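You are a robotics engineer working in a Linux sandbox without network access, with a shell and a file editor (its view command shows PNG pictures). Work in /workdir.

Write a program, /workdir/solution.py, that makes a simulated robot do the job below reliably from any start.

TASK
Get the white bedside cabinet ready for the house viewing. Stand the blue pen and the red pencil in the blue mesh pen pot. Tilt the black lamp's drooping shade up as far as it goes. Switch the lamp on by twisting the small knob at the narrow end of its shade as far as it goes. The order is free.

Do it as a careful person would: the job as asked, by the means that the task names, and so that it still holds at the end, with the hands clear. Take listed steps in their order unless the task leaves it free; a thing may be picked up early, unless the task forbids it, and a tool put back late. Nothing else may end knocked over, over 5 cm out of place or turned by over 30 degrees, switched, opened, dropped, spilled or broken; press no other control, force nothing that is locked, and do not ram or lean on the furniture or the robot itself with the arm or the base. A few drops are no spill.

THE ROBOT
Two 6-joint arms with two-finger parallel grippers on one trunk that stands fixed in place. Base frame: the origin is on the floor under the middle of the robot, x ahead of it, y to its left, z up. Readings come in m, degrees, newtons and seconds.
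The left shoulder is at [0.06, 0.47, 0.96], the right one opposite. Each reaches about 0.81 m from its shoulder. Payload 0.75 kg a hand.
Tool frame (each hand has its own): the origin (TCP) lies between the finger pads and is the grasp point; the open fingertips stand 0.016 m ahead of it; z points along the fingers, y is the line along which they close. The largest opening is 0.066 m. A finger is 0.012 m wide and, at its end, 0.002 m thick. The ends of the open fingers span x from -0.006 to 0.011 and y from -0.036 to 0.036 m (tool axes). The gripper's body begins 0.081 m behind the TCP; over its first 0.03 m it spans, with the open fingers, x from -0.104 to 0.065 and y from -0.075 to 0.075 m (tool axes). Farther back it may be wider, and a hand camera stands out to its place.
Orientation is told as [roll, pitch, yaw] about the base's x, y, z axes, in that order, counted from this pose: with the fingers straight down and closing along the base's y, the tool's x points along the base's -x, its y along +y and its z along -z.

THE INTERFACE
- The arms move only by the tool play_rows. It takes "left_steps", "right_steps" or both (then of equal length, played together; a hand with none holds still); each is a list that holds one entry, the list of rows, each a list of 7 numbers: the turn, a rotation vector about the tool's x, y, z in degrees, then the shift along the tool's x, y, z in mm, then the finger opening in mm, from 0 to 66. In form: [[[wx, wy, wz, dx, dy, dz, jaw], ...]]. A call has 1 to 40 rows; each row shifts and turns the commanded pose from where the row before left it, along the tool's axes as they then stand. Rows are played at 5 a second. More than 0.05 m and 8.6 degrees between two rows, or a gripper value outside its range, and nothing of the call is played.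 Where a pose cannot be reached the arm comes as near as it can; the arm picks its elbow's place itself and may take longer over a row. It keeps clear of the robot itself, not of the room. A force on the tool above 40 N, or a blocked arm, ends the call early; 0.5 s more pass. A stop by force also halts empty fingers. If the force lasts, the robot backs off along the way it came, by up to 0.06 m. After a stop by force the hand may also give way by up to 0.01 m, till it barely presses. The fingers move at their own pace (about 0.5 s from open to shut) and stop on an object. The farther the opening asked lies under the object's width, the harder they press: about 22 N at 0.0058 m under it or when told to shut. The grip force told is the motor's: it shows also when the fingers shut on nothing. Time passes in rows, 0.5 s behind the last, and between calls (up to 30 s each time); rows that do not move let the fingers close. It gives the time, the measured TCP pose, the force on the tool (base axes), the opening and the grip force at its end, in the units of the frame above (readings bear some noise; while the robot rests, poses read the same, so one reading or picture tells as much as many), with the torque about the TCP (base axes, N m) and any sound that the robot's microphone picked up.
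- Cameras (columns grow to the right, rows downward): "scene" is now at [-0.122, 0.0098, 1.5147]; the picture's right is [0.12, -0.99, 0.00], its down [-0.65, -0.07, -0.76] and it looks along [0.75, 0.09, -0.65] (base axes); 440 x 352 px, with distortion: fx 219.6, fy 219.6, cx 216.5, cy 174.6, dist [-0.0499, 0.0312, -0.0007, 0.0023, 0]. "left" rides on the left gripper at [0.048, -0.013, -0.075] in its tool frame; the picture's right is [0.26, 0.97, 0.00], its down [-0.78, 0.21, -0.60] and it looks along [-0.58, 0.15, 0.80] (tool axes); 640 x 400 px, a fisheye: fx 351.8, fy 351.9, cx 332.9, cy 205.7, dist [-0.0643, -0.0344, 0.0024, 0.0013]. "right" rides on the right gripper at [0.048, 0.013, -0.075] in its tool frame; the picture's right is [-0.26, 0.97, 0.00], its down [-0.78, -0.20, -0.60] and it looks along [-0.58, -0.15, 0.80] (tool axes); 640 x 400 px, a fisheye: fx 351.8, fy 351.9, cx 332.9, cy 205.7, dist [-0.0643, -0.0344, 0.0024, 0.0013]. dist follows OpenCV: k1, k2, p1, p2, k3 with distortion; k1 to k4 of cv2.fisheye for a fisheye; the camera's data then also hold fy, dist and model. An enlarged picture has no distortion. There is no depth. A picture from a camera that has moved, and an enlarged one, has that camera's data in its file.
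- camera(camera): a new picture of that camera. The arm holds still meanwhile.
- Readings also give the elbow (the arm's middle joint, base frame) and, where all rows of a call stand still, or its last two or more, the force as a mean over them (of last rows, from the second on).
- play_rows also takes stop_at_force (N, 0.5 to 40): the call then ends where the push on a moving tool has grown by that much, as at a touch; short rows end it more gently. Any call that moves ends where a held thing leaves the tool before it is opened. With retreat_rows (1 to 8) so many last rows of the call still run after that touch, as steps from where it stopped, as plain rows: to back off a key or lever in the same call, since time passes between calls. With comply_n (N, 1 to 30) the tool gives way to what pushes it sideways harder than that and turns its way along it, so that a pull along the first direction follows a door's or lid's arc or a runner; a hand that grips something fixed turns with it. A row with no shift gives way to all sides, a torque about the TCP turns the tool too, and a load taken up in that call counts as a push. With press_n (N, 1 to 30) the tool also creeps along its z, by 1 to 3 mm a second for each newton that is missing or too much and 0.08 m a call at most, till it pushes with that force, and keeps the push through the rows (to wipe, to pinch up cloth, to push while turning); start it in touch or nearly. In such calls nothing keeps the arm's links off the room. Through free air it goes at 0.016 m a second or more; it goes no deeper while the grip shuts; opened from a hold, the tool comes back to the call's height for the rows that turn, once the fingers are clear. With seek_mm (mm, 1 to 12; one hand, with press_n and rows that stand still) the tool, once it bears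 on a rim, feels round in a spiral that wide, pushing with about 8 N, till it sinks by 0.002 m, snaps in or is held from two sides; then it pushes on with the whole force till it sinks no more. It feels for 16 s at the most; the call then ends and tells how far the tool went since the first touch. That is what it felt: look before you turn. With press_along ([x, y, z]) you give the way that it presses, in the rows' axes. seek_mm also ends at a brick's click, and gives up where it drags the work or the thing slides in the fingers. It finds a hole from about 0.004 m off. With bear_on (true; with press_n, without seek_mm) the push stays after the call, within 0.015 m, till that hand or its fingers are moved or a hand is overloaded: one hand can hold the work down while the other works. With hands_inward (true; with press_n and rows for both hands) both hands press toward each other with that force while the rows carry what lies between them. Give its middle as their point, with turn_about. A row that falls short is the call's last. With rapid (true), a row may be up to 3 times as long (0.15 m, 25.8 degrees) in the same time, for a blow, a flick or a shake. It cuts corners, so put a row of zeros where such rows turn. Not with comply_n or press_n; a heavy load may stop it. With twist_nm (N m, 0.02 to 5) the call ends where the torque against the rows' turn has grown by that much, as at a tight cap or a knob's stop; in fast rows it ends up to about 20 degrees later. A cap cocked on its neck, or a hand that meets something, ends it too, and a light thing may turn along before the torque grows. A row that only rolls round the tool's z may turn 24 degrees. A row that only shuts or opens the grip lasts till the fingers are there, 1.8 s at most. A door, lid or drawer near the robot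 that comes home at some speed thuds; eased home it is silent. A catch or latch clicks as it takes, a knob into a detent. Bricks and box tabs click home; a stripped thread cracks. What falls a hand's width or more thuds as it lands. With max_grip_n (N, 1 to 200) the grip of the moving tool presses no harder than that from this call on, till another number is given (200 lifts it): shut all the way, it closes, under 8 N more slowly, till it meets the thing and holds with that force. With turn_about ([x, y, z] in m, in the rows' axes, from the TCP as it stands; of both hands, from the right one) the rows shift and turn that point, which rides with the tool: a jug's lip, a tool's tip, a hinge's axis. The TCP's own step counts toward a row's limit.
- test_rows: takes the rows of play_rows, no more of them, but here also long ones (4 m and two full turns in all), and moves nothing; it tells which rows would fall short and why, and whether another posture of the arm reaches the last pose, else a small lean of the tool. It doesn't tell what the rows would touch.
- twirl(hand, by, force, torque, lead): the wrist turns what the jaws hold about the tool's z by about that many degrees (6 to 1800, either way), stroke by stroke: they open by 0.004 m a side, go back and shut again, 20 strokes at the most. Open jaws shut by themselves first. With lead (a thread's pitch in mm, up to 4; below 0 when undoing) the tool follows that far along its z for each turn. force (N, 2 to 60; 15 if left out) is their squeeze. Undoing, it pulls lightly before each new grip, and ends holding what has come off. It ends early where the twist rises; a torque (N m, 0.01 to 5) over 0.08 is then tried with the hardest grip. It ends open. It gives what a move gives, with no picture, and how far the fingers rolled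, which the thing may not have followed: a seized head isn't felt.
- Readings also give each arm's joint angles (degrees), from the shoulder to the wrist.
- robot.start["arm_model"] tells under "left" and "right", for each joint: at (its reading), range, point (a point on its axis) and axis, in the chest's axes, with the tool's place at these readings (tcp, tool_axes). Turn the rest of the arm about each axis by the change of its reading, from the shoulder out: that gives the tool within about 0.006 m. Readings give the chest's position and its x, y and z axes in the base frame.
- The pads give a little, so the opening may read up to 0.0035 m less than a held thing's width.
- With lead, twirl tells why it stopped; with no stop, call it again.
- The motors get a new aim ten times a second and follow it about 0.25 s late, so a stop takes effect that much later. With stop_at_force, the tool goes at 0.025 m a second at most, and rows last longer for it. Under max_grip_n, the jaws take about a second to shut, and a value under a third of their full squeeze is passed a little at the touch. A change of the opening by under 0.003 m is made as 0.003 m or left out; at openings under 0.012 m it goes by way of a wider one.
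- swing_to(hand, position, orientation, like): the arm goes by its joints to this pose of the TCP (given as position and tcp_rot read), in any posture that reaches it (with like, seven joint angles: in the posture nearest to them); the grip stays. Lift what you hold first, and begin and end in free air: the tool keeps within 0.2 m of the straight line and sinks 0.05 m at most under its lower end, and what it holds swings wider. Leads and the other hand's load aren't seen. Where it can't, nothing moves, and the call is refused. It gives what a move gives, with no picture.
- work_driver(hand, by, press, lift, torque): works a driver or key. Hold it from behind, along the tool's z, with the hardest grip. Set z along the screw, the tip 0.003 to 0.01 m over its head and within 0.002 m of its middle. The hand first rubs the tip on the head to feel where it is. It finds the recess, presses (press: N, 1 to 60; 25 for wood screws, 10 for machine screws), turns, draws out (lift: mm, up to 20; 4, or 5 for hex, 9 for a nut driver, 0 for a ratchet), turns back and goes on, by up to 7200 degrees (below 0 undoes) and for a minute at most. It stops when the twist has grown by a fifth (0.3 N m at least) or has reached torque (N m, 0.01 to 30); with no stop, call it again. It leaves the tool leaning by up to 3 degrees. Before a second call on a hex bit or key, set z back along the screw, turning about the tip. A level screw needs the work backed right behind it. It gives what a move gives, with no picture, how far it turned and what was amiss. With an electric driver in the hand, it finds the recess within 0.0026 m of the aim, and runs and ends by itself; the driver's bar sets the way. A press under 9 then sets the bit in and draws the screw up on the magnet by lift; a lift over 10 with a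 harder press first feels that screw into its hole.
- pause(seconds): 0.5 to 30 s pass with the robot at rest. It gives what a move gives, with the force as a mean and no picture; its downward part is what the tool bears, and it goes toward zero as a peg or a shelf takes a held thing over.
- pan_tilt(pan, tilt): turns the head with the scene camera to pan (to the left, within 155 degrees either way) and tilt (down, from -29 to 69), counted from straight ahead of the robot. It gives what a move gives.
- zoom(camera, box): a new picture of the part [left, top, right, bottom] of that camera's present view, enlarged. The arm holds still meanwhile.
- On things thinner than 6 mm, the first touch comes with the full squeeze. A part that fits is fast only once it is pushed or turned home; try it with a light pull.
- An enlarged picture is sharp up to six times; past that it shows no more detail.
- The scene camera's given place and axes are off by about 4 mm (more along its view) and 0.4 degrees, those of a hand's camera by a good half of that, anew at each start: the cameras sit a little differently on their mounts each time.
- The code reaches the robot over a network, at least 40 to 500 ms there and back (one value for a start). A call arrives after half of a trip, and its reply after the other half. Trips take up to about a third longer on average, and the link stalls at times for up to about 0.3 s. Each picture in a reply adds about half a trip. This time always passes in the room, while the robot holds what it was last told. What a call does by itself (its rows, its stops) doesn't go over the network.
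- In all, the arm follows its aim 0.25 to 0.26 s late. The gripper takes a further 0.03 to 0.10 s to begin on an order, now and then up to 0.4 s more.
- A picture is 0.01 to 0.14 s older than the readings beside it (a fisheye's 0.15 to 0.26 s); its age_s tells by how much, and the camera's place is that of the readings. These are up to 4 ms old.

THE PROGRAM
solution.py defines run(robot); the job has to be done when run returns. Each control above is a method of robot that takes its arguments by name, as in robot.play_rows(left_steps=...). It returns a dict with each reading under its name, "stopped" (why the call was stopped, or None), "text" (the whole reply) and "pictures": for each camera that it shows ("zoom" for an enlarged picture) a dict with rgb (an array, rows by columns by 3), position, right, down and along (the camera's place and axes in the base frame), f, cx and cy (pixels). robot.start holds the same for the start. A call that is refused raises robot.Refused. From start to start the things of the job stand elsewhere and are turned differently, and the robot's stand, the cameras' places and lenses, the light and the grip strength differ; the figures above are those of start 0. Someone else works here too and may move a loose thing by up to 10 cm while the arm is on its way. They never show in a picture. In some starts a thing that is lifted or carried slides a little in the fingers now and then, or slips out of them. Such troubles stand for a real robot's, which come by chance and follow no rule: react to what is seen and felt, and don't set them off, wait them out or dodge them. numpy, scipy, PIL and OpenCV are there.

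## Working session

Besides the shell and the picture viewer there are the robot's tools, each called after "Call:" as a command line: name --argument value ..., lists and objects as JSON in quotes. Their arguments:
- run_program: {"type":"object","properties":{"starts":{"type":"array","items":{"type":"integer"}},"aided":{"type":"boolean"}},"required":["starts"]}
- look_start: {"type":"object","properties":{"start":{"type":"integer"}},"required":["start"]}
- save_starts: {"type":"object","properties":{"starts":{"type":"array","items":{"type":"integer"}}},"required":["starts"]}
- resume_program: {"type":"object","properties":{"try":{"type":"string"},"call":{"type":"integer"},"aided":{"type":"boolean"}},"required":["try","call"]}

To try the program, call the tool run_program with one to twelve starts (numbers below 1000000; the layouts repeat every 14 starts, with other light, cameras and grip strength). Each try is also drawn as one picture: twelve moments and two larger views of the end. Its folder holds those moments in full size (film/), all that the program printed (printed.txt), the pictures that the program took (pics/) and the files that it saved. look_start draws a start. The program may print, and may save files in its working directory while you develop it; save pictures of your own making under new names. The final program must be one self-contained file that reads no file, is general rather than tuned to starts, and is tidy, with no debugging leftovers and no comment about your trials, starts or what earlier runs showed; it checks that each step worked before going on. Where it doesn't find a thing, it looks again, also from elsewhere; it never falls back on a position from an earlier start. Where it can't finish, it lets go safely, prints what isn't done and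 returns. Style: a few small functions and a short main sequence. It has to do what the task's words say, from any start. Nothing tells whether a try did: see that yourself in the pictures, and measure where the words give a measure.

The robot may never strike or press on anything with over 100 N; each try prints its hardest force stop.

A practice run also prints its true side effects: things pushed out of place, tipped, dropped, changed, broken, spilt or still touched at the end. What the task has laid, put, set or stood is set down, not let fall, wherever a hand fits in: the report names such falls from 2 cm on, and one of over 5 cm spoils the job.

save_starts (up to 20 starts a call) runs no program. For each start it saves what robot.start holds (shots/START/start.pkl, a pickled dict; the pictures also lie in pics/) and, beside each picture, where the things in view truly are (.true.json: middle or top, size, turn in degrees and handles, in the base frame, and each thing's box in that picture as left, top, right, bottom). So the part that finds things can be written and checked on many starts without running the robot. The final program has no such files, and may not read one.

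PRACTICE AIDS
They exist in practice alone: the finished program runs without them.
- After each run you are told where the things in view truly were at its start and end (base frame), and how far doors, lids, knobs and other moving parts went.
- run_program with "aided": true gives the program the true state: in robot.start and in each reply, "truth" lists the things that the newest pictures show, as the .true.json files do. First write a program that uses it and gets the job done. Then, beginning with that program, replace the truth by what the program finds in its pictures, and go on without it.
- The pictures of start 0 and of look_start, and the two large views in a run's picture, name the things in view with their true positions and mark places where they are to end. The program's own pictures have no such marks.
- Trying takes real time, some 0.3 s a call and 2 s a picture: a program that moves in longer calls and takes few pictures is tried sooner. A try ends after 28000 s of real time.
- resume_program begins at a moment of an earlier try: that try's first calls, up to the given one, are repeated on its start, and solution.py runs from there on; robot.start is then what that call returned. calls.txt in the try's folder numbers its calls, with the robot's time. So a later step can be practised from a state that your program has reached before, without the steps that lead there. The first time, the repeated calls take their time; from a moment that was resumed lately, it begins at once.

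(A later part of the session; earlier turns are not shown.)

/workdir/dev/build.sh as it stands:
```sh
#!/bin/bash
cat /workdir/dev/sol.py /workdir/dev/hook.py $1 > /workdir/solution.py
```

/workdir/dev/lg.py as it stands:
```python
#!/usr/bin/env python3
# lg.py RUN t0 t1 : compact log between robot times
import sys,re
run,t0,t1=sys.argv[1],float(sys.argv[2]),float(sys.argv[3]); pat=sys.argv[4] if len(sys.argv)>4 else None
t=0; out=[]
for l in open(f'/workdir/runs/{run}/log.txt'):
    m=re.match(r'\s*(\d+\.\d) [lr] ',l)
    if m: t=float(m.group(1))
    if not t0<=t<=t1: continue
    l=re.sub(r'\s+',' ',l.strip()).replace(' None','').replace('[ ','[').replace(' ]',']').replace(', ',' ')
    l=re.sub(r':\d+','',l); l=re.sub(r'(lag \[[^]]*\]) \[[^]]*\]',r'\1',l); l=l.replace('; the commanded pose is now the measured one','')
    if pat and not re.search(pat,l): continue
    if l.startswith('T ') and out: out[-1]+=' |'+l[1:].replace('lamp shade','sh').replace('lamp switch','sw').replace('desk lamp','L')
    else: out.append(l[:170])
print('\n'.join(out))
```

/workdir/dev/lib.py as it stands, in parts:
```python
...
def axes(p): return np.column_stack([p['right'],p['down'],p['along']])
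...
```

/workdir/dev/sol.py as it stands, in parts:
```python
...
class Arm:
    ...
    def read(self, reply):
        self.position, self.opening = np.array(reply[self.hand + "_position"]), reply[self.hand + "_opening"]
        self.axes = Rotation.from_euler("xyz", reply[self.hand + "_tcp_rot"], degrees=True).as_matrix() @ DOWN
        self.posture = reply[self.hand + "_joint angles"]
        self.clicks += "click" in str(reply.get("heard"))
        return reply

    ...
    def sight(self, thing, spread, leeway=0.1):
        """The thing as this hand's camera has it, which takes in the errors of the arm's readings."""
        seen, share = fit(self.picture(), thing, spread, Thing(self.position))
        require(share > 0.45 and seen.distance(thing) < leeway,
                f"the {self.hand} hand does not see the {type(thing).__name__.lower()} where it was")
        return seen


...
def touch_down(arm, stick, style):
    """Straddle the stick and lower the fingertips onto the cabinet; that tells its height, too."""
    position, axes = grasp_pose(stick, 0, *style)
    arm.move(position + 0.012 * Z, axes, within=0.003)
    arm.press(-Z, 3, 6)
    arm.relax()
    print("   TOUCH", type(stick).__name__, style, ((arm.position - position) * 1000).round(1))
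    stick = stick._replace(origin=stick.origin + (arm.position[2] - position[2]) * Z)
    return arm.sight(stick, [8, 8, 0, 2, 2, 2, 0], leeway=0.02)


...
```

```bash
cd /workdir/dev; cp sol.py sol_v6.py; python3 - <<'E'
s=open('sol.py').read()
old='''    stick = stick._replace(origin=stick.origin + (arm.position[2] - position[2]) * Z)
    return arm.sight(stick, [8, 8, 0, 2, 2, 2, 0], leeway=0.02)
'''
new='''    height = arm.position[2] - position[2] - abs(axes[2, 1]) * arm.opening / 2
    return arm.sight(stick._replace(origin=stick.origin + height * Z), [8, 8, 0, 2, 2, 2, 0], leeway=0.02)
'''
assert old in s
s=s.replace(old,new)
open('sol.py','w').write(s)
E
./build.sh none.py; python3 -c "import ast;ast.parse(open('/workdir/solution.py').read())"; cat sm.py | head -50
```

```text
#!/usr/bin/env python3
# summary of runs
import sys,re,glob
for run in sys.argv[1:]:
  for d in sorted(glob.glob(f'/workdir/runs/{run}*')):
    L=open(d+'/log.txt').read().split('\n'); o=[]
    sq=lambda s:re.sub(r'\s+',' ',s).replace('[ ','[').replace(' ]',']').strip()
    for l in L:
        if re.match(r'\s+(KNOB|MISS|INPOT|LIT)',l): o.append(sq(l)[:26].replace('KNOB ','K').replace('MISS ','M'))
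        if 'TOUCH' in l: o.append('T'+sq(l).split()[-1][:-1])
        if 'FAILED' in l: o.append(sq(l)[:70])
    sh={}
    for l in L:
        m=re.search(r'FIT \d+ (\w+) share ([\d.]+)',l)
        if m: sh.setdefault(m.group(1),[]).append(float(m.group(2)))
    lamp=[sq(l)[12:] for l in L if 'T desk lamp' in l]
    print(d.split('/')[-1],' '.join(o),'| min share',{k:sorted(v)[:2] for k,v in sh.items()},'| lamp',lamp[-1:] )
```

Call:
run_program --starts '[141,142,143,144,145,146,147,148,149,150,151,152]' --aided true

```text
start 141: the program ran to its end; ended at 402 s after 282 calls; force stops 0; side effects: none; picture: runs/028_start141/film.png
truly, at the start (base frame, m): pen middle [0.48, 0.162, 0.725], turned 139.0 degrees; pen pot middle [0.432, 0.329, 0.769], turned -108.0 degrees; pencil middle [0.344, 0.049, 0.724], turned -92.0 degrees; lamp shade middle [0.447, 0.049, 0.986], turned to -28.0 degrees (shut -30.0, open 35.0); desk lamp middle [0.46, -0.045, 0.871], turned -82.0 degrees
truly, at the end (base frame, m): pen middle [0.431, 0.323, 0.783], turned -81.0 degrees; pen pot middle [0.432, 0.329, 0.769], turned -108.0 degrees; pencil middle [0.444, 0.315, 0.796], turned 94.0 degrees; lamp shade middle [0.465, 0.054, 1.047], turned to 34.7 degrees (shut -30.0, open 35.0)
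truly, parts that move: lamp shade turns from -30 (shut) to 35 (open) degrees: -28 at the start, -28.3 to 35 on the way, 34.7 at the end; lamp switch turns from 0 (shut) to 90 (open) degrees: -0 at the start, -0 to 90 on the way, 90 at the end; tide pools book cover turns from 0 (shut) to 180 (open) degrees: -0 at the start, -0 to -0 on the way, -0 at the end; cabinet left door turns from 0 (shut) to 105 (open) degrees: 0 at the start, 0 to 0 on the way, 0 at the end; cabinet right door turns from 0 (shut) to 105 (open) degrees: 0 at the start, 0 to 0 on the way, 0 at the end
402 All done.

start 142: the program ran to its end; ended at 498 s after 328 calls; force stops 0; side effects: none; picture: runs/028_start142/film.png
truly, at the start (base frame, m): pen middle [0.376, 0.212, 0.725], turned 33.0 degrees; pen pot middle [0.566, 0.203, 0.769], turned -145.0 degrees; pencil middle [0.559, 0.108, 0.724], turned 168.0 degrees; lamp shade middle [0.497, -0.001, 0.986], turned to -28.0 degrees (shut -30.0, open 35.0); lamp switch middle [0.504, -0.053, 1.063], turned to -0.0 degrees (shut 0.0, open 90.0)
truly, at the end (base frame, m): pen middle [0.569, 0.199, 0.782], turned 147.0 degrees; pen pot middle [0.566, 0.203, 0.769], turned -145.0 degrees; pencil middle [0.587, 0.202, 0.798], turned -42.0 degrees; lamp shade middle [0.517, 0.004, 1.047], turned to 34.8 degrees (shut -30.0, open 35.0)
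truly, parts that move: lamp shade turns from -30 (shut) to 35 (open) degrees: -28 at the start, -28.3 to 35 on the way, 34.8 at the end; lamp switch turns from 0 (shut) to 90 (open) degrees: -0 at the start, -0 to 90 on the way, 90 at the end; tide pools book cover turns from 0 (shut) to 180 (open) degrees: -0 at the start, -0 to -0 on the way, -0 at the end; cabinet left door turns from 0 (shut) to 105 (open) degrees: 0 at the start, 0 to 0 on the way, 0 at the end; cabinet right door turns from 0 (shut) to 105 (open) degrees: 0 at the start, 0 to 0 on the way, 0 at the end
498 All done.

start 143: the program ran to its end; ended at 544 s after 286 calls; force stops 0; side effects: none; picture: runs/028_start143/film.png
truly, at the start (base frame, m): pen middle [0.314, 0.139, 0.725], turned 37.0 degrees; pen pot middle [0.398, 0.305, 0.769], turned -179.0 degrees; pencil middle [0.535, 0.112, 0.724], turned -65.0 degrees; lamp shade middle [0.447, -0.001, 0.986], turned to -28.0 degrees (shut -30.0, open 35.0); lamp switch middle [0.454, -0.053, 1.063], turned to -0.0 degrees (shut 0.0, open 90.0); desk lamp middle [0.46, -0.095, 0.871], turned -82.0 degrees
truly, at the end (base frame, m): pen middle [0.397, 0.299, 0.783], turned -63.0 degrees; pen pot middle [0.398, 0.305, 0.769], turned -179.0 degrees; pencil middle [0.412, 0.294, 0.796], turned 108.0 degrees; lamp shade middle [0.465, 0.001, 1.047], turned to 34.9 degrees (shut -30.0, open 35.0)
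truly, parts that move: lamp shade turns from -30 (shut) to 35 (open) degrees: -28 at the start, -28.4 to 35 on the way, 34.9 at the end; lamp switch turns from 0 (shut) to 90 (open) degrees: -0 at the start, -0 to 90 on the way, 90 at the end; cabinet left door turns from 0 (shut) to 105 (open) degrees: 0 at the start, 0 to 0 on the way, 0 at the end; tide pools book cover turns from 0 (shut) to 180 (open) degrees: -0 at the start, -0 to -0 on the way, -0 at the end; cabinet right door turns from 0 (shut) to 105 (open) degrees: 0 at the start, 0 to 0 on the way, 0 at the end
544 All done.

start 144: the program ran to its end; ended at 540 s after 309 calls; force stops 0; side effects: none; picture: runs/028_start144/film.png
truly, at the start (base frame, m): pen middle [0.316, 0.212, 0.725], turned -139.0 degrees; pen pot middle [0.544, 0.207, 0.769], turned -84.0 degrees; pencil middle [0.354, 0.067, 0.724], turned 19.0 degrees; lamp shade middle [0.447, -0.001, 0.986], turned to -28.0 degrees (shut -30.0, open 35.0); lamp switch middle [0.454, -0.053, 1.063], turned to -0.0 degrees (shut 0.0, open 90.0); desk lamp middle [0.46, -0.095, 0.871], turned -82.0 degrees
truly, at the end (base frame, m): pen middle [0.543, 0.201, 0.783], turned 134.0 degrees; pen pot middle [0.542, 0.208, 0.769], turned -83.0 degrees; pencil middle [0.559, 0.201, 0.796], turned 124.0 degrees; lamp shade middle [0.472, 0.003, 1.047], turned to 34.7 degrees (shut -30.0, open 35.0)
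truly, parts that move: lamp shade turns from -30 (shut) to 35 (open) degrees: -28 at the start, -28.3 to 35 on the way, 34.7 at the end; lamp switch turns from 0 (shut) to 90 (open) degrees: -0 at the start, -0 to 90 on the way, 90 at the end; cabinet left door turns from 0 (shut) to 105 (open) degrees: 0 at the start, 0 to 0 on the way, 0 at the end; tide pools book cover turns from 0 (shut) to 180 (open) degrees: -0 at the start, -0 to -0 on the way, -0 at the end; cabinet right door turns from 0 (shut) to 105 (open) degrees: 0 at the start, 0 to 0 on the way, 0 at the end
540 All done.

start 145: the program ran to its end; ended at 561 s after 300 calls; force stops 0; side effects: none; picture: runs/028_start145/film.png
truly, at the start (base frame, m): pen middle [0.34, 0.121, 0.725], turned 119.0 degrees; pen pot middle [0.408, 0.267, 0.769], turned 179.0 degrees; pencil middle [0.557, 0.085, 0.724], turned 108.0 degrees; lamp shade middle [0.447, -0.001, 0.986], turned to -28.0 degrees (shut -30.0, open 35.0); lamp switch middle [0.454, -0.053, 1.063], turned to -0.0 degrees (shut 0.0, open 90.0); desk lamp middle [0.46, -0.095, 0.871], turned -82.0 degrees
truly, at the end (base frame, m): pen middle [0.411, 0.263, 0.784], turned -51.0 degrees; pen pot middle [0.408, 0.267, 0.769], turned 180.0 degrees; pencil middle [0.428, 0.26, 0.798], turned -62.0 degrees; lamp shade middle [0.476, 0.005, 1.047], turned to 34.9 degrees (shut -30.0, open 35.0)
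truly, parts that move: lamp shade turns from -30 (shut) to 35 (open) degrees: -28 at the start, -28.4 to 35 on the way, 34.9 at the end; lamp switch turns from 0 (shut) to 90 (open) degrees: -0 at the start, -0 to 90 on the way, 90 at the end; tide pools book cover turns from 0 (shut) to 180 (open) degrees: -0 at the start, -0 to -0 on the way, -0 at the end; cabinet left door turns from 0 (shut) to 105 (open) degrees: 0 at the start, 0 to 0 on the way, 0 at the end; cabinet right door turns from 0 (shut) to 105 (open) degrees: 0 at the start, 0 to 0 on the way, 0 at the end
561 All done.

start 146: the program ran to its end; ended at 500 s after 331 calls; force stops 0; side effects: none; picture: runs/028_start146/film.png
truly, at the start (base frame, m): pen middle [0.332, 0.113, 0.725], turned -26.0 degrees; pen pot middle [0.374, 0.268, 0.769], turned 60.0 degrees; pencil middle [0.506, 0.122, 0.724], turned -3.0 degrees; lamp shade middle [0.447, -0.001, 0.986], turned to -28.0 degrees (shut -30.0, open 35.0); lamp switch middle [0.454, -0.053, 1.063], turned to -0.0 degrees (shut 0.0, open 90.0); desk lamp middle [0.46, -0.095, 0.871], turned -82.0 degrees
truly, at the end (base frame, m): pen middle [0.378, 0.264, 0.782], turned 117.0 degrees; pen pot middle [0.373, 0.268, 0.769], turned 60.0 degrees; pencil middle [0.395, 0.259, 0.799], turned 104.0 degrees; lamp shade middle [0.465, 0.003, 1.047], turned to 35.0 degrees (shut -30.0, open 35.0)
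truly, parts that move: lamp shade turns from -30 (shut) to 35 (open) degrees: -28 at the start, -28.3 to 35 on the way, 35 at the end; lamp switch turns from 0 (shut) to 90 (open) degrees: -0 at the start, -0 to 90 on the way, 90 at the end; tide pools book cover turns from 0 (shut) to 180 (open) degrees: -0 at the start, -0 to -0 on the way, -0 at the end; cabinet left door turns from 0 (shut) to 105 (open) degrees: 0 at the start, 0 to 0 on the way, 0 at the end; cabinet right door turns from 0 (shut) to 105 (open) degrees: 0 at the start, 0 to 0 on the way, 0 at the end
139 standing the pen in the pot: the left hand does not see the pen where it was
500 All done.

start 147: the program ran to its end; ended at 526 s after 331 calls; force stops 0; side effects: none; picture: runs/028_start147/film.png
truly, at the start (base frame, m): pen middle [0.36, 0.333, 0.725], turned 63.0 degrees; pen pot middle [0.489, 0.134, 0.769], turned 17.0 degrees; pencil middle [0.363, 0.165, 0.724], turned -100.0 degrees; lamp shade middle [0.447, 0.049, 0.986], turned to -28.0 degrees (shut -30.0, open 35.0); lamp switch middle [0.454, -0.003, 1.063], turned to -0.0 degrees (shut 0.0, open 90.0); desk lamp middle [0.46, -0.045, 0.871], turned -82.0 degrees
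truly, at the end (base frame, m): pen middle [0.483, 0.127, 0.784], turned -76.0 degrees; pen pot middle [0.488, 0.134, 0.769], turned 18.0 degrees; pencil middle [0.496, 0.118, 0.796], turned -80.0 degrees; lamp shade middle [0.458, 0.053, 1.047], turned to 34.5 degrees (shut -30.0, open 35.0)
truly, parts that move: lamp shade turns from -30 (shut) to 35 (open) degrees: -28 at the start, -28.3 to 35 on the way, 34.5 at the end; lamp switch turns from 0 (shut) to 90 (open) degrees: -0 at the start, -0 to 90 on the way, 90 at the end; cabinet left door turns from 0 (shut) to 105 (open) degrees: 0 at the start, 0 to 0 on the way, 0 at the end; tide pools book cover turns from 0 (shut) to 180 (open) degrees: -0 at the start, -0 to -0 on the way, -0 at the end; cabinet right door turns from 0 (shut) to 105 (open) degrees: 0 at the start, 0 to 0 on the way, 0 at the end
526 All done.

start 148: the program ran to its end; ended at 617 s after 366 calls; force stops 0; side effects: none; picture: runs/028_start148/film.png
truly, at the start (base frame, m): pen middle [0.403, 0.232, 0.725], turned -26.0 degrees; pen pot middle [0.536, 0.256, 0.769], turned -15.0 degrees; pencil middle [0.582, 0.065, 0.724], turned 157.0 degrees; lamp shade middle [0.497, -0.001, 0.986], turned to -28.0 degrees (shut -30.0, open 35.0); lamp switch middle [0.504, -0.053, 1.063], turned to -0.0 degrees (shut 0.0, open 90.0)
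truly, at the end (base frame, m): pen middle [0.536, 0.25, 0.782], turned 94.0 degrees; pen pot middle [0.536, 0.256, 0.769], turned -15.0 degrees; pencil middle [0.547, 0.241, 0.797], turned -88.0 degrees; lamp shade middle [0.515, 0.001, 1.047], turned to 34.8 degrees (shut -30.0, open 35.0)
truly, parts that move: lamp shade turns from -30 (shut) to 35 (open) degrees: -28 at the start, -28.4 to 35 on the way, 34.8 at the end; lamp switch turns from 0 (shut) to 90 (open) degrees: -0 at the start, -0 to 90 on the way, 90 at the end; cabinet left door turns from 0 (shut) to 105 (open) degrees: 0 at the start, 0 to 0 on the way, 0 at the end; tide pools book cover turns from 0 (shut) to 180 (open) degrees: -0 at the start, -0 to -0 on the way, -0 at the end; cabinet right door turns from 0 (shut) to 105 (open) degrees: 0 at the start, 0 to 0 on the way, 0 at the end
617 All done.

start 149: the program ran to its end; ended at 419 s after 289 calls; force stops 0; side effects: none; picture: runs/028_start149/film.png
truly, at the start (base frame, m): pen middle [0.479, 0.152, 0.725], turned -19.0 degrees; pen pot middle [0.349, 0.292, 0.769], turned 41.0 degrees; pencil middle [0.334, 0.059, 0.724], turned 75.0 degrees; lamp shade middle [0.447, -0.001, 0.986], turned to -28.0 degrees (shut -30.0, open 35.0); lamp switch middle [0.454, -0.053, 1.063], turned to -0.0 degrees (shut 0.0, open 90.0); desk lamp middle [0.46, -0.095, 0.871], turned -82.0 degrees
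truly, at the end (base frame, m): pen middle [0.344, 0.286, 0.783], turned 108.0 degrees; pen pot middle [0.347, 0.293, 0.769], turned 42.0 degrees; pencil middle [0.359, 0.278, 0.797], turned -83.0 degrees; lamp shade middle [0.461, 0.003, 1.047], turned to 34.6 degrees (shut -30.0, open 35.0)
truly, parts that move: lamp shade turns from -30 (shut) to 35 (open) degrees: -28 at the start, -28.3 to 35 on the way, 34.6 at the end; lamp switch turns from 0 (shut) to 90 (open) degrees: -0 at the start, -0 to 90 on the way, 90 at the end; tide pools book cover turns from 0 (shut) to 180 (open) degrees: -0 at the start, -0 to -0 on the way, -0 at the end; cabinet left door turns from 0 (shut) to 105 (open) degrees: 0 at the start, 0 to 0 on the way, 0 at the end; cabinet right door turns from 0 (shut) to 105 (open) degrees: 0 at the start, 0 to 0 on the way, 0 at the end
419 All done.

start 150: the program ran to its end; ended at 512 s after 315 calls; force stops 0; side effects: none; picture: runs/028_start150/film.png
truly, at the start (base frame, m): pen middle [0.388, 0.162, 0.725], turned 79.0 degrees; pen pot middle [0.495, 0.147, 0.769], turned 153.0 degrees; pencil middle [0.303, 0.04, 0.724], turned 103.0 degrees; lamp shade middle [0.447, -0.001, 0.986], turned to -28.0 degrees (shut -30.0, open 35.0); lamp switch middle [0.454, -0.053, 1.063], turned to -0.0 degrees (shut 0.0, open 90.0); desk lamp middle [0.46, -0.095, 0.871], turned -82.0 degrees
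truly, at the end (base frame, m): pen middle [0.484, 0.143, 0.783], turned -105.0 degrees; pen pot middle [0.494, 0.148, 0.769], turned 152.0 degrees; pencil middle [0.496, 0.131, 0.796], turned -102.0 degrees; lamp shade middle [0.474, 0.002, 1.047], turned to 34.3 degrees (shut -30.0, open 35.0)
truly, parts that move: lamp shade turns from -30 (shut) to 35 (open) degrees: -28 at the start, -28.3 to 35 on the way, 34.3 at the end; lamp switch turns from 0 (shut) to 90 (open) degrees: -0 at the start, -0 to 90 on the way, 90 at the end; tide pools book cover turns from 0 (shut) to 180 (open) degrees: -0 at the start, -0 to -0 on the way, -0 at the end; cabinet left door turns from 0 (shut) to 105 (open) degrees: 0 at the start, 0 to 0 on the way, 0 at the end; cabinet right door turns from 0 (shut) to 105 (open) degrees: 0 at the start, 0 to 0 on the way, 0 at the end
512 All done.

start 151: the program ran to its end; ended at 526 s after 360 calls; force stops 0; side effects: none; picture: runs/028_start151/film.png
truly, at the start (base frame, m): pen middle [0.309, 0.067, 0.725], turned 94.0 degrees; pen pot middle [0.396, 0.275, 0.769], turned 31.0 degrees; pencil middle [0.467, 0.096, 0.724], turned -66.0 degrees; lamp shade middle [0.447, -0.001, 0.986], turned to -28.0 degrees (shut -30.0, open 35.0); lamp switch middle [0.454, -0.053, 1.063], turned to -0.0 degrees (shut 0.0, open 90.0); desk lamp middle [0.46, -0.095, 0.871], turned -82.0 degrees
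truly, at the end (base frame, m): pen middle [0.395, 0.271, 0.783], turned 112.0 degrees; pen pot middle [0.395, 0.275, 0.769], turned 31.0 degrees; pencil middle [0.408, 0.264, 0.795], turned 109.0 degrees; lamp shade middle [0.467, 0.003, 1.046], turned to 34.2 degrees (shut -30.0, open 35.0)
truly, parts that move: lamp shade turns from -30 (shut) to 35 (open) degrees: -28 at the start, -28.4 to 35 on the way, 34.2 at the end; lamp switch turns from 0 (shut) to 90 (open) degrees: -0 at the start, -0 to 90 on the way, 90 at the end; cabinet left door turns from 0 (shut) to 105 (open) degrees: 0 at the start, 0 to 0 on the way, 0 at the end; tide pools book cover turns from 0 (shut) to 180 (open) degrees: -0 at the start, -0 to -0 on the way, -0 at the end; cabinet right door turns from 0 (shut) to 105 (open) degrees: 0 at the start, 0 to 0 on the way, 0 at the end
131 standing the pen in the pot: the left hand does not see the pen where it was
526 All done.

start 152: the program ran to its end; ended at 518 s after 288 calls; force stops 0; side effects: none; picture: runs/028_start152/film.png
truly, at the start (base frame, m): pen middle [0.389, 0.158, 0.725], turned 89.0 degrees; pen pot middle [0.562, 0.271, 0.769], turned -159.0 degrees; pencil middle [0.335, 0.039, 0.724], turned 161.0 degrees; lamp shade middle [0.447, -0.001, 0.986], turned to -28.0 degrees (shut -30.0, open 35.0); lamp switch middle [0.454, -0.053, 1.063], turned to -0.0 degrees (shut 0.0, open 90.0); desk lamp middle [0.46, -0.095, 0.871], turned -82.0 degrees
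truly, at the end (base frame, m): pen middle [0.56, 0.262, 0.783], turned -25.0 degrees; pen pot middle [0.558, 0.271, 0.769], turned -160.0 degrees; pencil middle [0.575, 0.269, 0.796], turned -21.0 degrees; lamp shade middle [0.464, 0.0, 1.047], turned to 35.0 degrees (shut -30.0, open 35.0)
truly, parts that move: lamp shade turns from -30 (shut) to 35 (open) degrees: -28 at the start, -28.4 to 35 on the way, 35 at the end; lamp switch turns from 0 (shut) to 90 (open) degrees: -0 at the start, -0 to 90 on the way, 89.9 at the end; cabinet left door turns from 0 (shut) to 105 (open) degrees: 0 at the start, 0 to 0 on the way, 0 at the end; tide pools book cover turns from 0 (shut) to 180 (open) degrees: -0 at the start, -0 to -0 on the way, -0 at the end; cabinet right door turns from 0 (shut) to 105 (open) degrees: 0 at the start, 0 to 0 on the way, 0 at the end
518 All done.
```

```bash
cd /workdir/dev; python3 sm.py 028 | cut -c1-520
```

```text
028_start141 T1.8 M[3.4 0.4 0.8] INPOT Pen 0.0 0.22 0.03 T5.8 M[4.7 0.1 2.4] INPOT Pencil 0.67 0.21 0.0 K[-0.8 0.8 -0.6] K[0.4 0.3 -0.5] LIT 0.9996748317546018 INPOT Pen 0.67 0.19 0.03 INPOT Pencil 0.67 0.19 0.0 LIT 0.9995622922519352 | min share {'Lamp': [0.74, 0.77], 'Pot': [0.56, 0.79], 'Pen': [0.0, 0.0], 'Pencil': [0.0, 0.0]} | lamp ['[0.469, -0.041, 0.871] None -87.0 0']
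028_start142 T-0.6 M[0.9 0.2 0.3] INPOT Pen 0.0 0.64 0.05 T1.3 M[7.8 5.3 3.3] INPOT Pencil 1.0 0.59 0.05 K[-2.5 -0.4 1.9] K[0. -0.6 -2.] K[0.6 0.7 0.2] K[-1.2 0.6 -0.7] LIT 0.9973344741381123 INPOT Pen 1.0 0.62 0.05 INPOT Pencil 1.0 0.62 0.06 LIT 0.9966903119364321 | min share {'Lamp': [0.82, 0.84], 'Pot': [0.24, 0.26], 'Pen': [0.0, 0.0], 'Pencil': [0.0, 0.0]} | lamp ['[0.516, -0.091, 0.871] None -91.0 0']
028_start143 T3. M[1.8 1.3 0.7] INPOT Pen 0.0 0.23 0.04 T2.6 M[5.8 0.5 3.1] INPOT Pencil 1.0 0.22 0.03 K[1. -1. -0.1] K[-0.8 -0.5 -0.1] LIT 0.9855448336565779 INPOT Pen 1.0 0.21 0.02 INPOT Pencil 1.0 0.21 0.03 LIT 0.9859794211270314 | min share {'Lamp': [0.73, 0.83], 'Pot': [0.62, 0.79], 'Pen': [0.0, 0.0], 'Pencil': [0.0, 0.0]} | lamp ['[0.467, -0.094, 0.871] None -89.0 0']
028_start144 T2.7 M[8. 0.4 4.3] T-0.1 M[6.2 0.3 3.3] INPOT Pen 0.0 0.73 0.09 T0.3 M[2.3 0.5 0.6] INPOT Pencil 1.0 0.69 0.06 K[-0.6 0.5 0.8] K[-0.4 -0.1 -1.1] LIT 0.9970162523904781 INPOT Pen 1.0 0.69 0.03 INPOT Pencil 1.0 0.69 0.04 LIT 0.9992203471975967 | min share {'Lamp': [0.76, 0.83], 'Pot': [0.7, 0.78], 'Pen': [0.0, 0.0], 'Pencil': [0.0, 0.0]} | lamp ['[0.469, -0.093, 0.871] None -92.0 0']
028_start145 T0.7 M[0.2 0.8 0.] INPOT Pen 0.0 0.22 0.06 T5.2 M[5.4 2.6 0.4] INPOT Pencil 1.0 0.22 0.04 K[-0.5 0.6 1.2] K[-0.5 0.5 0.2] LIT 0.9992567353569423 INPOT Pen 1.0 0.21 0.04 INPOT Pencil 1.0 0.21 0.05 LIT 0.9984433523560856 | min share {'Lamp': [0.84, 0.87], 'Pot': [0.4, 0.41], 'Pen': [0.0, 0.0], 'Pencil': [0.0, 0.0]} | lamp ['[0.475, -0.091, 0.871] None -91.0 0']
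028_start146 T-1.4 FAILED: the left hand does not see the pen where it was T-0.6 M[2.6 0.5 0.9] INPOT Pen 0.0 0.82 0.07 T1.4 M[3.3 1. 1.6] INPOT Pencil 1.0 0.79 0.06 K[-0.2 -1.4 1.] K[-0.8 0.1 -1.] LIT 0.999447666898766 INPOT Pen 1.0 0.79 0.04 INPOT Pencil 1.0 0.79 0.04 LIT 0.9995603534365685 | min share {'Lamp': [0.84, 0.85], 'Pot': [0.4, 0.41], 'Pen': [0.0, 0.0], 'Pencil': [0.0, 0.0]} | lamp ['[0.469, -0.092, 0.871] None -87.0 0']
028_start147 T2.6 M[4.3 3.1 2.] INPOT Pen 0.0 0.22 0.02 T1.5 M[2.8 0.9 1.5] INPOT Pencil 0.57 0.22 0.0 K[1.5 -3.7 -0.6] K[0.4 0.2 0.1] K[0.4 -1.8 -0.6] K[-0.6 -1.1 1.6] LIT 0.999682935174473 INPOT Pen 0.6 0.19 0.02 INPOT Pencil 0.6 0.19 0.02 LIT 0.9996506331195909 | min share {'Lamp': [0.72, 0.8], 'Pot': [0.5, 0.5], 'Pen': [0.0, 0.0], 'Pencil': [0.0, 0.0]} | lamp ['[0.466, -0.043, 0.871] None -85.0 0']
028_start148 T-1.7 M[0.9 0.6 0.1] INPOT Pen 0.0 0.82 0.05 T3. M[11.6 2.2 8.3] T0.3 M[8.5 7.5 5.1] T0.8 M[9.2 4.5 6.1] INPOT Pencil 0.1 0.82 0.08 INPOT Pencil 1.0 0.58 0.05 K[0.8 -2.2 -0.6] K[1.4 -1.7 -0.7] K[-0.2 0.9 -0.1] K[-0.7 -0.1 0.2] LIT 0.9972183199164821 INPOT Pen 0.1 0.78 0.07 INPOT Pencil 0.1 0.78 0.07 INPOT Pencil 1.0 0.58 0.05 LIT 0.9969527626043507 | min share {'Lamp': [0.8, 0.82], 'Pot': [0.44, 0.45], 'Pen': [0.0, 0.0], 'Pencil': [0.0, 0.0]} | lamp ['[0.516, -0.094, 0.871] None -89.0 0']
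028_start149 T-0.4 M[0.7 1.5 0.2] INPOT Pen 0.0 0.67 0.09 T-1. M[1.4 0.2 0.4] INPOT Pencil 0.73 0.69 0.0 K[0.3 -0.2 -0.7] K[-0.1 -0. 0.5] LIT 0.9915711870262849 INPOT Pen 0.73 0.73 0.08 INPOT Pencil 0.73 0.73 0.0 LIT 0.9910920600173082 | min share {'Lamp': [0.78, 0.79], 'Pot': [0.78, 0.8], 'Pen': [0.0, 0.0], 'Pencil': [0.0, 0.0]} | lamp ['[0.47, -0.092, 0.871] None -85.0 0']
028_start150 T3.4 M[8.1 6.8 4.6] T-0.1 M[0. 4.9 0.2] INPOT Pen 0.0 0.22 0.08 T1.4 M[2.7 0.7 0.7] INPOT Pencil 0.7 0.24 0.07 K[2. -0.7 -0.1] K[0.4 -0.4 -1.1] K[-0.1 0.5 0.6] LIT 0.9999381736993408 INPOT Pen 0.77 0.22 0.07 INPOT Pencil 0.7 0.22 0.05 LIT 0.9992606500837597 | min share {'Lamp': [0.66, 0.85], 'Pot': [0.39, 0.43], 'Pen': [0.0, 0.0], 'Pencil': [0.0, 0.0]} | lamp ['[0.471, -0.094, 0.871] None -92.0 0']
028_start151 FAILED: the left hand does not see the pen where it was T0.5 M[5.6 2.9 1.9] INPOT Pen 0.0 0.68 0.05 T0.9 M[2. 0.8 0.7] INPOT Pencil 0.07 0.68 0.0 INPOT Pencil 1.0 0.32 0.08 K[0.6 -1.5 0.6] K[2. -2.2 0.4] K[0.1 0.1 -0.8] LIT 0.9916158963038193 INPOT Pen 0.03 0.68 0.05 INPOT Pencil 0.03 0.69 0.0 INPOT Pencil 1.0 0.33 0.08 LIT 0.9913778128227249 | min share {'Lamp': [0.79, 0.79], 'Pot': [0.47, 0.48], 'Pen': [0.0, 0.0], 'Pencil': [0.0, 0.0]} | lamp ['[0.467, -0.092, 0.871] None -90.0 0']
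028_start152 T3.2 M[0.2 0.4 0.1] INPOT Pen 0.0 0.32 0.03 T-3.3 M[1.3 1.6 0.2] INPOT Pencil 1.0 0.32 0.02 K[-0. 0.6 -0.1] K[2.1 -3.4 -0.3] K[-0.5 0.6 0.1] LIT 0.9993981359599836 INPOT Pen 1.0 0.32 0.02 INPOT Pencil 1.0 0.32 0.02 LIT 0.9949016369714943 | min share {'Lamp': [0.79, 0.81], 'Pot': [0.44, 0.47], 'Pen': [0.0, 0.0], 'Pencil': [0.0, 0.0]} | lamp ['[0.467, -0.095, 0.871] None -88.0 0']
```

View /workdir/runs/028_start148/film.png

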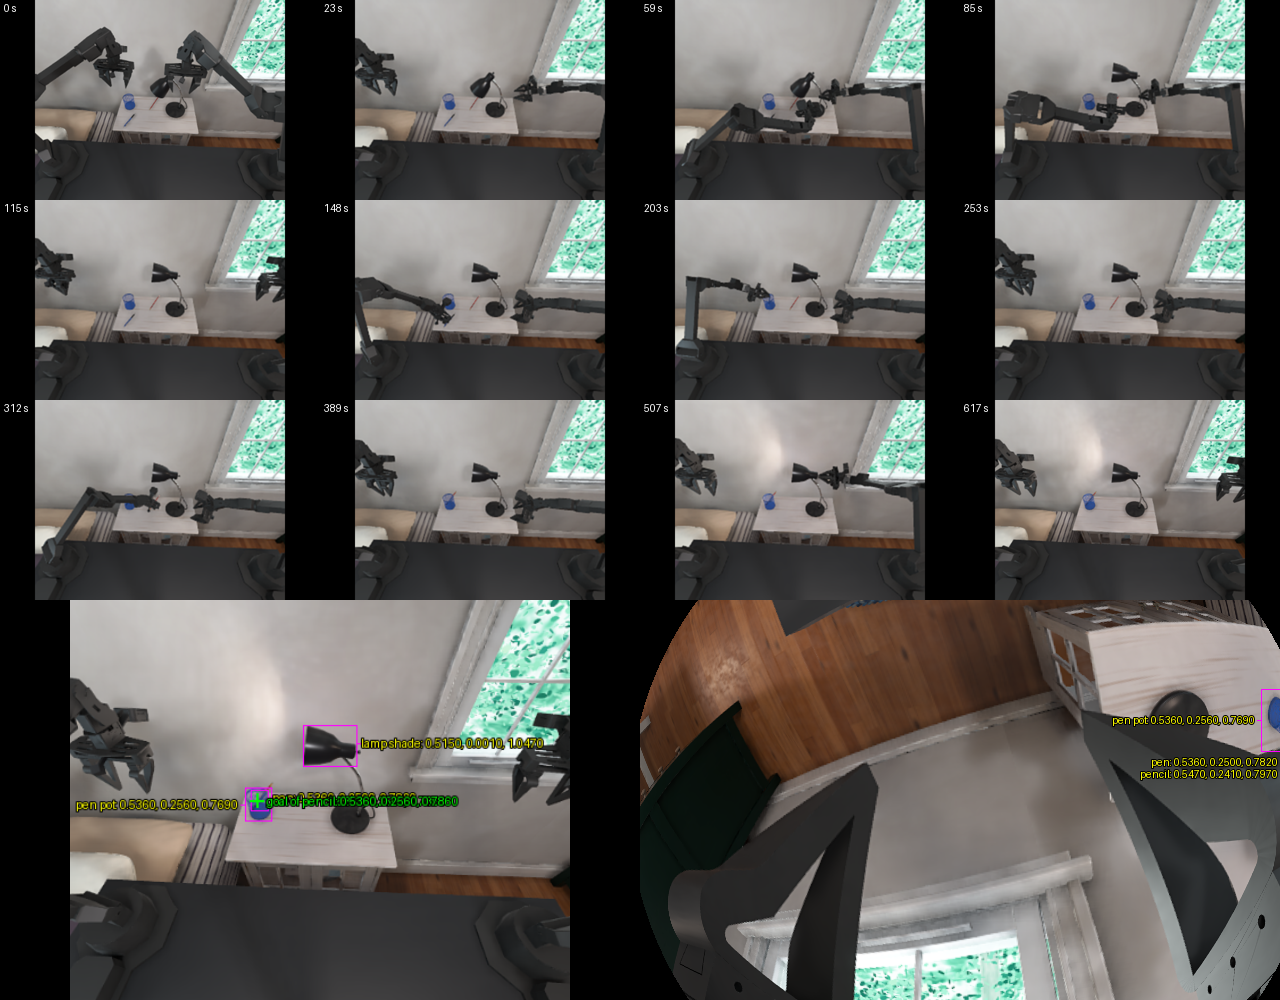

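```bash
cd /workdir/dev; python3 lg.py 028_start146 110 142 | cut -c1-230 | head -70; echo ------; grep -n "FAILED" -B12 /workdir/runs/028_start151/log.txt | cut -c1-220 | head -30
```

```text
112.0 l grip<pick_up [0.2612 0.4191 1.1262] lag [-1.2 0.9 3.8] F [2.1 0.9 0.0] o 0.036 q [14 -27 103 0 104 14]
CHOOSE (1 76 0) cost 0.3 gaps [0.064 0.028 0.035 0.034] joints [[-61 26 105 13 38 -43] [-60 33 104 14 32 -44] [-59 39 103 16 27 -46] [-58 45 101 18 24 -48]]
117.6 l travel<pick_up [0.2788 0.1398 0.8388] lag [1.9 -6.5 3.2] F [-4.9 10.4 2.8] o 0.036 q [60 15 117 -13 38 43]
118.7 l move<travel [0.2792 0.1387 0.8386] lag [1.5 -5.4 3.4] F [-4.4 9.6 2.3] o 0.036 q [60 15 117 -13 38 43]
119.7 l move<travel [0.2811 0.1327 0.8417] lag [1.1 -4.8 3.7] F [-5.7 11.6 2.0] o 0.036 q [60 16 116 -12 38 43]
FIT 14 Pot share 0.40 at [0.3788 0.2569 0.7193] moved mm [-3.2 -2. -0.7] rot [0.4 0.2 0.] z [0.004 -0.007 1.]
FIT 15 Pot share 0.41 at [0.3788 0.257 0.7192] moved mm [2.8 -5. -0.8] rot [0.4 0.2 0.] z [0.004 -0.007 1.]
FIT 16 Pot share 0.88 at [0.378 0.2676 0.7005] moved mm [-3.9 8.7 -19.5] rot [-3.1 -2. 0.] z [-0.035 0.054 0.998]
123.4 l grip<pick_up [0.2817 0.1309 0.8423] lag [0.5 -3. 3.1] F [-1.7 6.8 1.6] o 0.066 q [60 16 116 -12 38 43]
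FIT 17 Pen share 0.97 at [0.3138 0.1164 0.7276] moved mm [-5.4 2.4 -0.9] rot [0.5 1.2 -1.1] z [0.884 -0.466 -0.026]
125.1 l grip<pick_up [0.2819 0.1308 0.8424] lag [0.3 -2.9 3.] F [-0.7 4.2 2.3] o 0.036 q [61 16 116 -12 38 43]
127.3 l move<pick_up [0.288 0.1324 0.7756] lag [3.5 -4.2 3.1] F [-7.0 8.8 4.6] o 0.036 q [59 26 115 -13 30 42]
128.4 l move<pick_up [0.2906 0.1286 0.7775] lag [4.3 -4.7 4.3] F [-5.5 8.0 4.5] o 0.036 q [59 26 115 -13 30 42]
FIT 18 Pen share 0.96 at [0.3123 0.1174 0.7276] moved mm [-1.5 1. 0.] rot [-0. -0.1 0.2] z [0.886 -0.464 -0.025]
130.6 l move<touch_down [0.2941 0.13 0.7481] lag [3.4 -4.9 3.6] F [-4.9 7.0 5.8] o 0.036 q [59 30 114 -15 26 44] | pen [0.429 0.104 0.725] -27.0 0
131.7 l move<touch_down [0.2978 0.1239 0.7514] lag [3.2 -3.6 3.9] F [-6.0 10.0 4.7] o 0.036 q [58 31 113 -14 26 43]
138.3 l press<touch_down [0.2979 0.1245 0.738] lag [3.1 -4.2 17.3] F [-6.4 7.8 8.9] o 0.0358 q [58 33 113 -15 25 44]
139.2 l relax<touch_down [0.2972 0.126 0.7383] lag [0.7 -1.5 7.7] F [4.1 -5.4 -2.8] o 0.036 q [58 33 113 -15 25 43]
TOUCH Pen (1 76 0) [-0.3 0.9 -1.4]
FIT 19 Pen share 0.17 at [0.3397 0.1403 0.7268] moved mm [27.4 22.8 0.6] rot [-0.5 -2. 1.4] z [0.897 -0.442 0.01]
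FAILED: the left hand does not see the pen where it was
standing the pen in the pot: the left hand does not see the pen where it was
140.7 l grip<let_go [0.2966 0.1267 0.7384] lag [1.3 -2.2 7.6] F [3.0 -5.3 -3.2] o 0.036 q [58 33 113 -15 26 43]
141.5 l relax<let_go [0.2956 0.1284 0.7382] lag [1. -1.7 8.2] F [3.3 -3.8 -3.3] o 0.036 q [58 33 113 -14 26 43]
------
105-120.7 l move:499<travel:523 [0.3058 0.156  0.8335] lag [ 3.9 -5.3  4.1] [-0.6 -0.8  0. ] F [-7.0, 6.5, 4.6] o 0.0358 q [45, 15, 120, 26, 32, -62]  
106-121.7 l move:499<travel:523 [0.3105 0.1508 0.8374] lag [ 3.1 -5.4  4.3] [-0.8 -0.5 -0. ] F [-3.9, 6.1, 4.7] o 0.0358 q [46, 15, 120, 25, 32, -60]  
107-  FIT 14 Pot share 0.48 at [0.403  0.2812 0.7211] moved mm [0.7 0.4 1.1] rot [-0.3 -0.   0. ] z [-0.     0.006  1.   ]
108-  FIT 15 Pot share 0.47 at [0.403  0.2813 0.721 ] moved mm [ -3.  -16.7   1. ] rot [-0.3  0.   0. ] z [0.001 0.005 1.   ]
109-  FIT 16 Pot share 0.71 at [0.3862 0.2756 0.7072] moved mm [-16.1  -5.1 -12.8] rot [-1.2  3.8  0. ] z [0.067 0.02  0.998]
110-125.8 l grip:527<pick_up:736 [0.3106 0.1499 0.8378] lag [ 3.  -4.5  3.9] [-0.6 -0.5  0.1] F [-0.5, -0.8, 0.5] o 0.0659 q [46, 15, 120, 26, 32, -61]  
111-  FIT 17 Pen share 0.79 at [0.3108 0.0388 0.7271] moved mm [ -6.1 -12.4  -1.6] rot [0.9 0.4 0.6] z [-0.083  0.996  0.016]
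112-127.4 l grip:527<pick_up:738 [0.3106 0.1496 0.838 ] lag [ 3.  -4.2  3.7] [-0.5 -0.5  0.2] F [-3.1, 0.7, -0.6] o 0.0358 q [46, 15, 120, 26, 32, -61]  
113-129.8 l move:499<pick_up:739 [0.3015 0.1183 0.7739] lag [ 3.2 -5.9  3. ] [-0.5 -0.4  0.2] F [-6.2, 8.7, 5.4] o 0.0358 q [50, 27, 116, 29, 24, -60]  
114-     T pen [0.354, 0.119, 0.724] None 89.0 54
115-130.8 l move:499<pick_up:739 [0.3059 0.1107 0.7756] lag [ 1.9 -4.3  4.2] [-0.6 -0.5 -0.2] F [-6.3, 8.9, 6.0] o 0.0358 q [50, 28, 114, 28, 24, -59]  
116-  FIT 18 Pen share 0.00 at [0.3108 0.0388 0.7271] moved mm [0. 0. 0.] rot [0. 0. 0.] z [-0.083  0.996  0.016]
117:  FAILED: the left hand does not see the pen where it was
```

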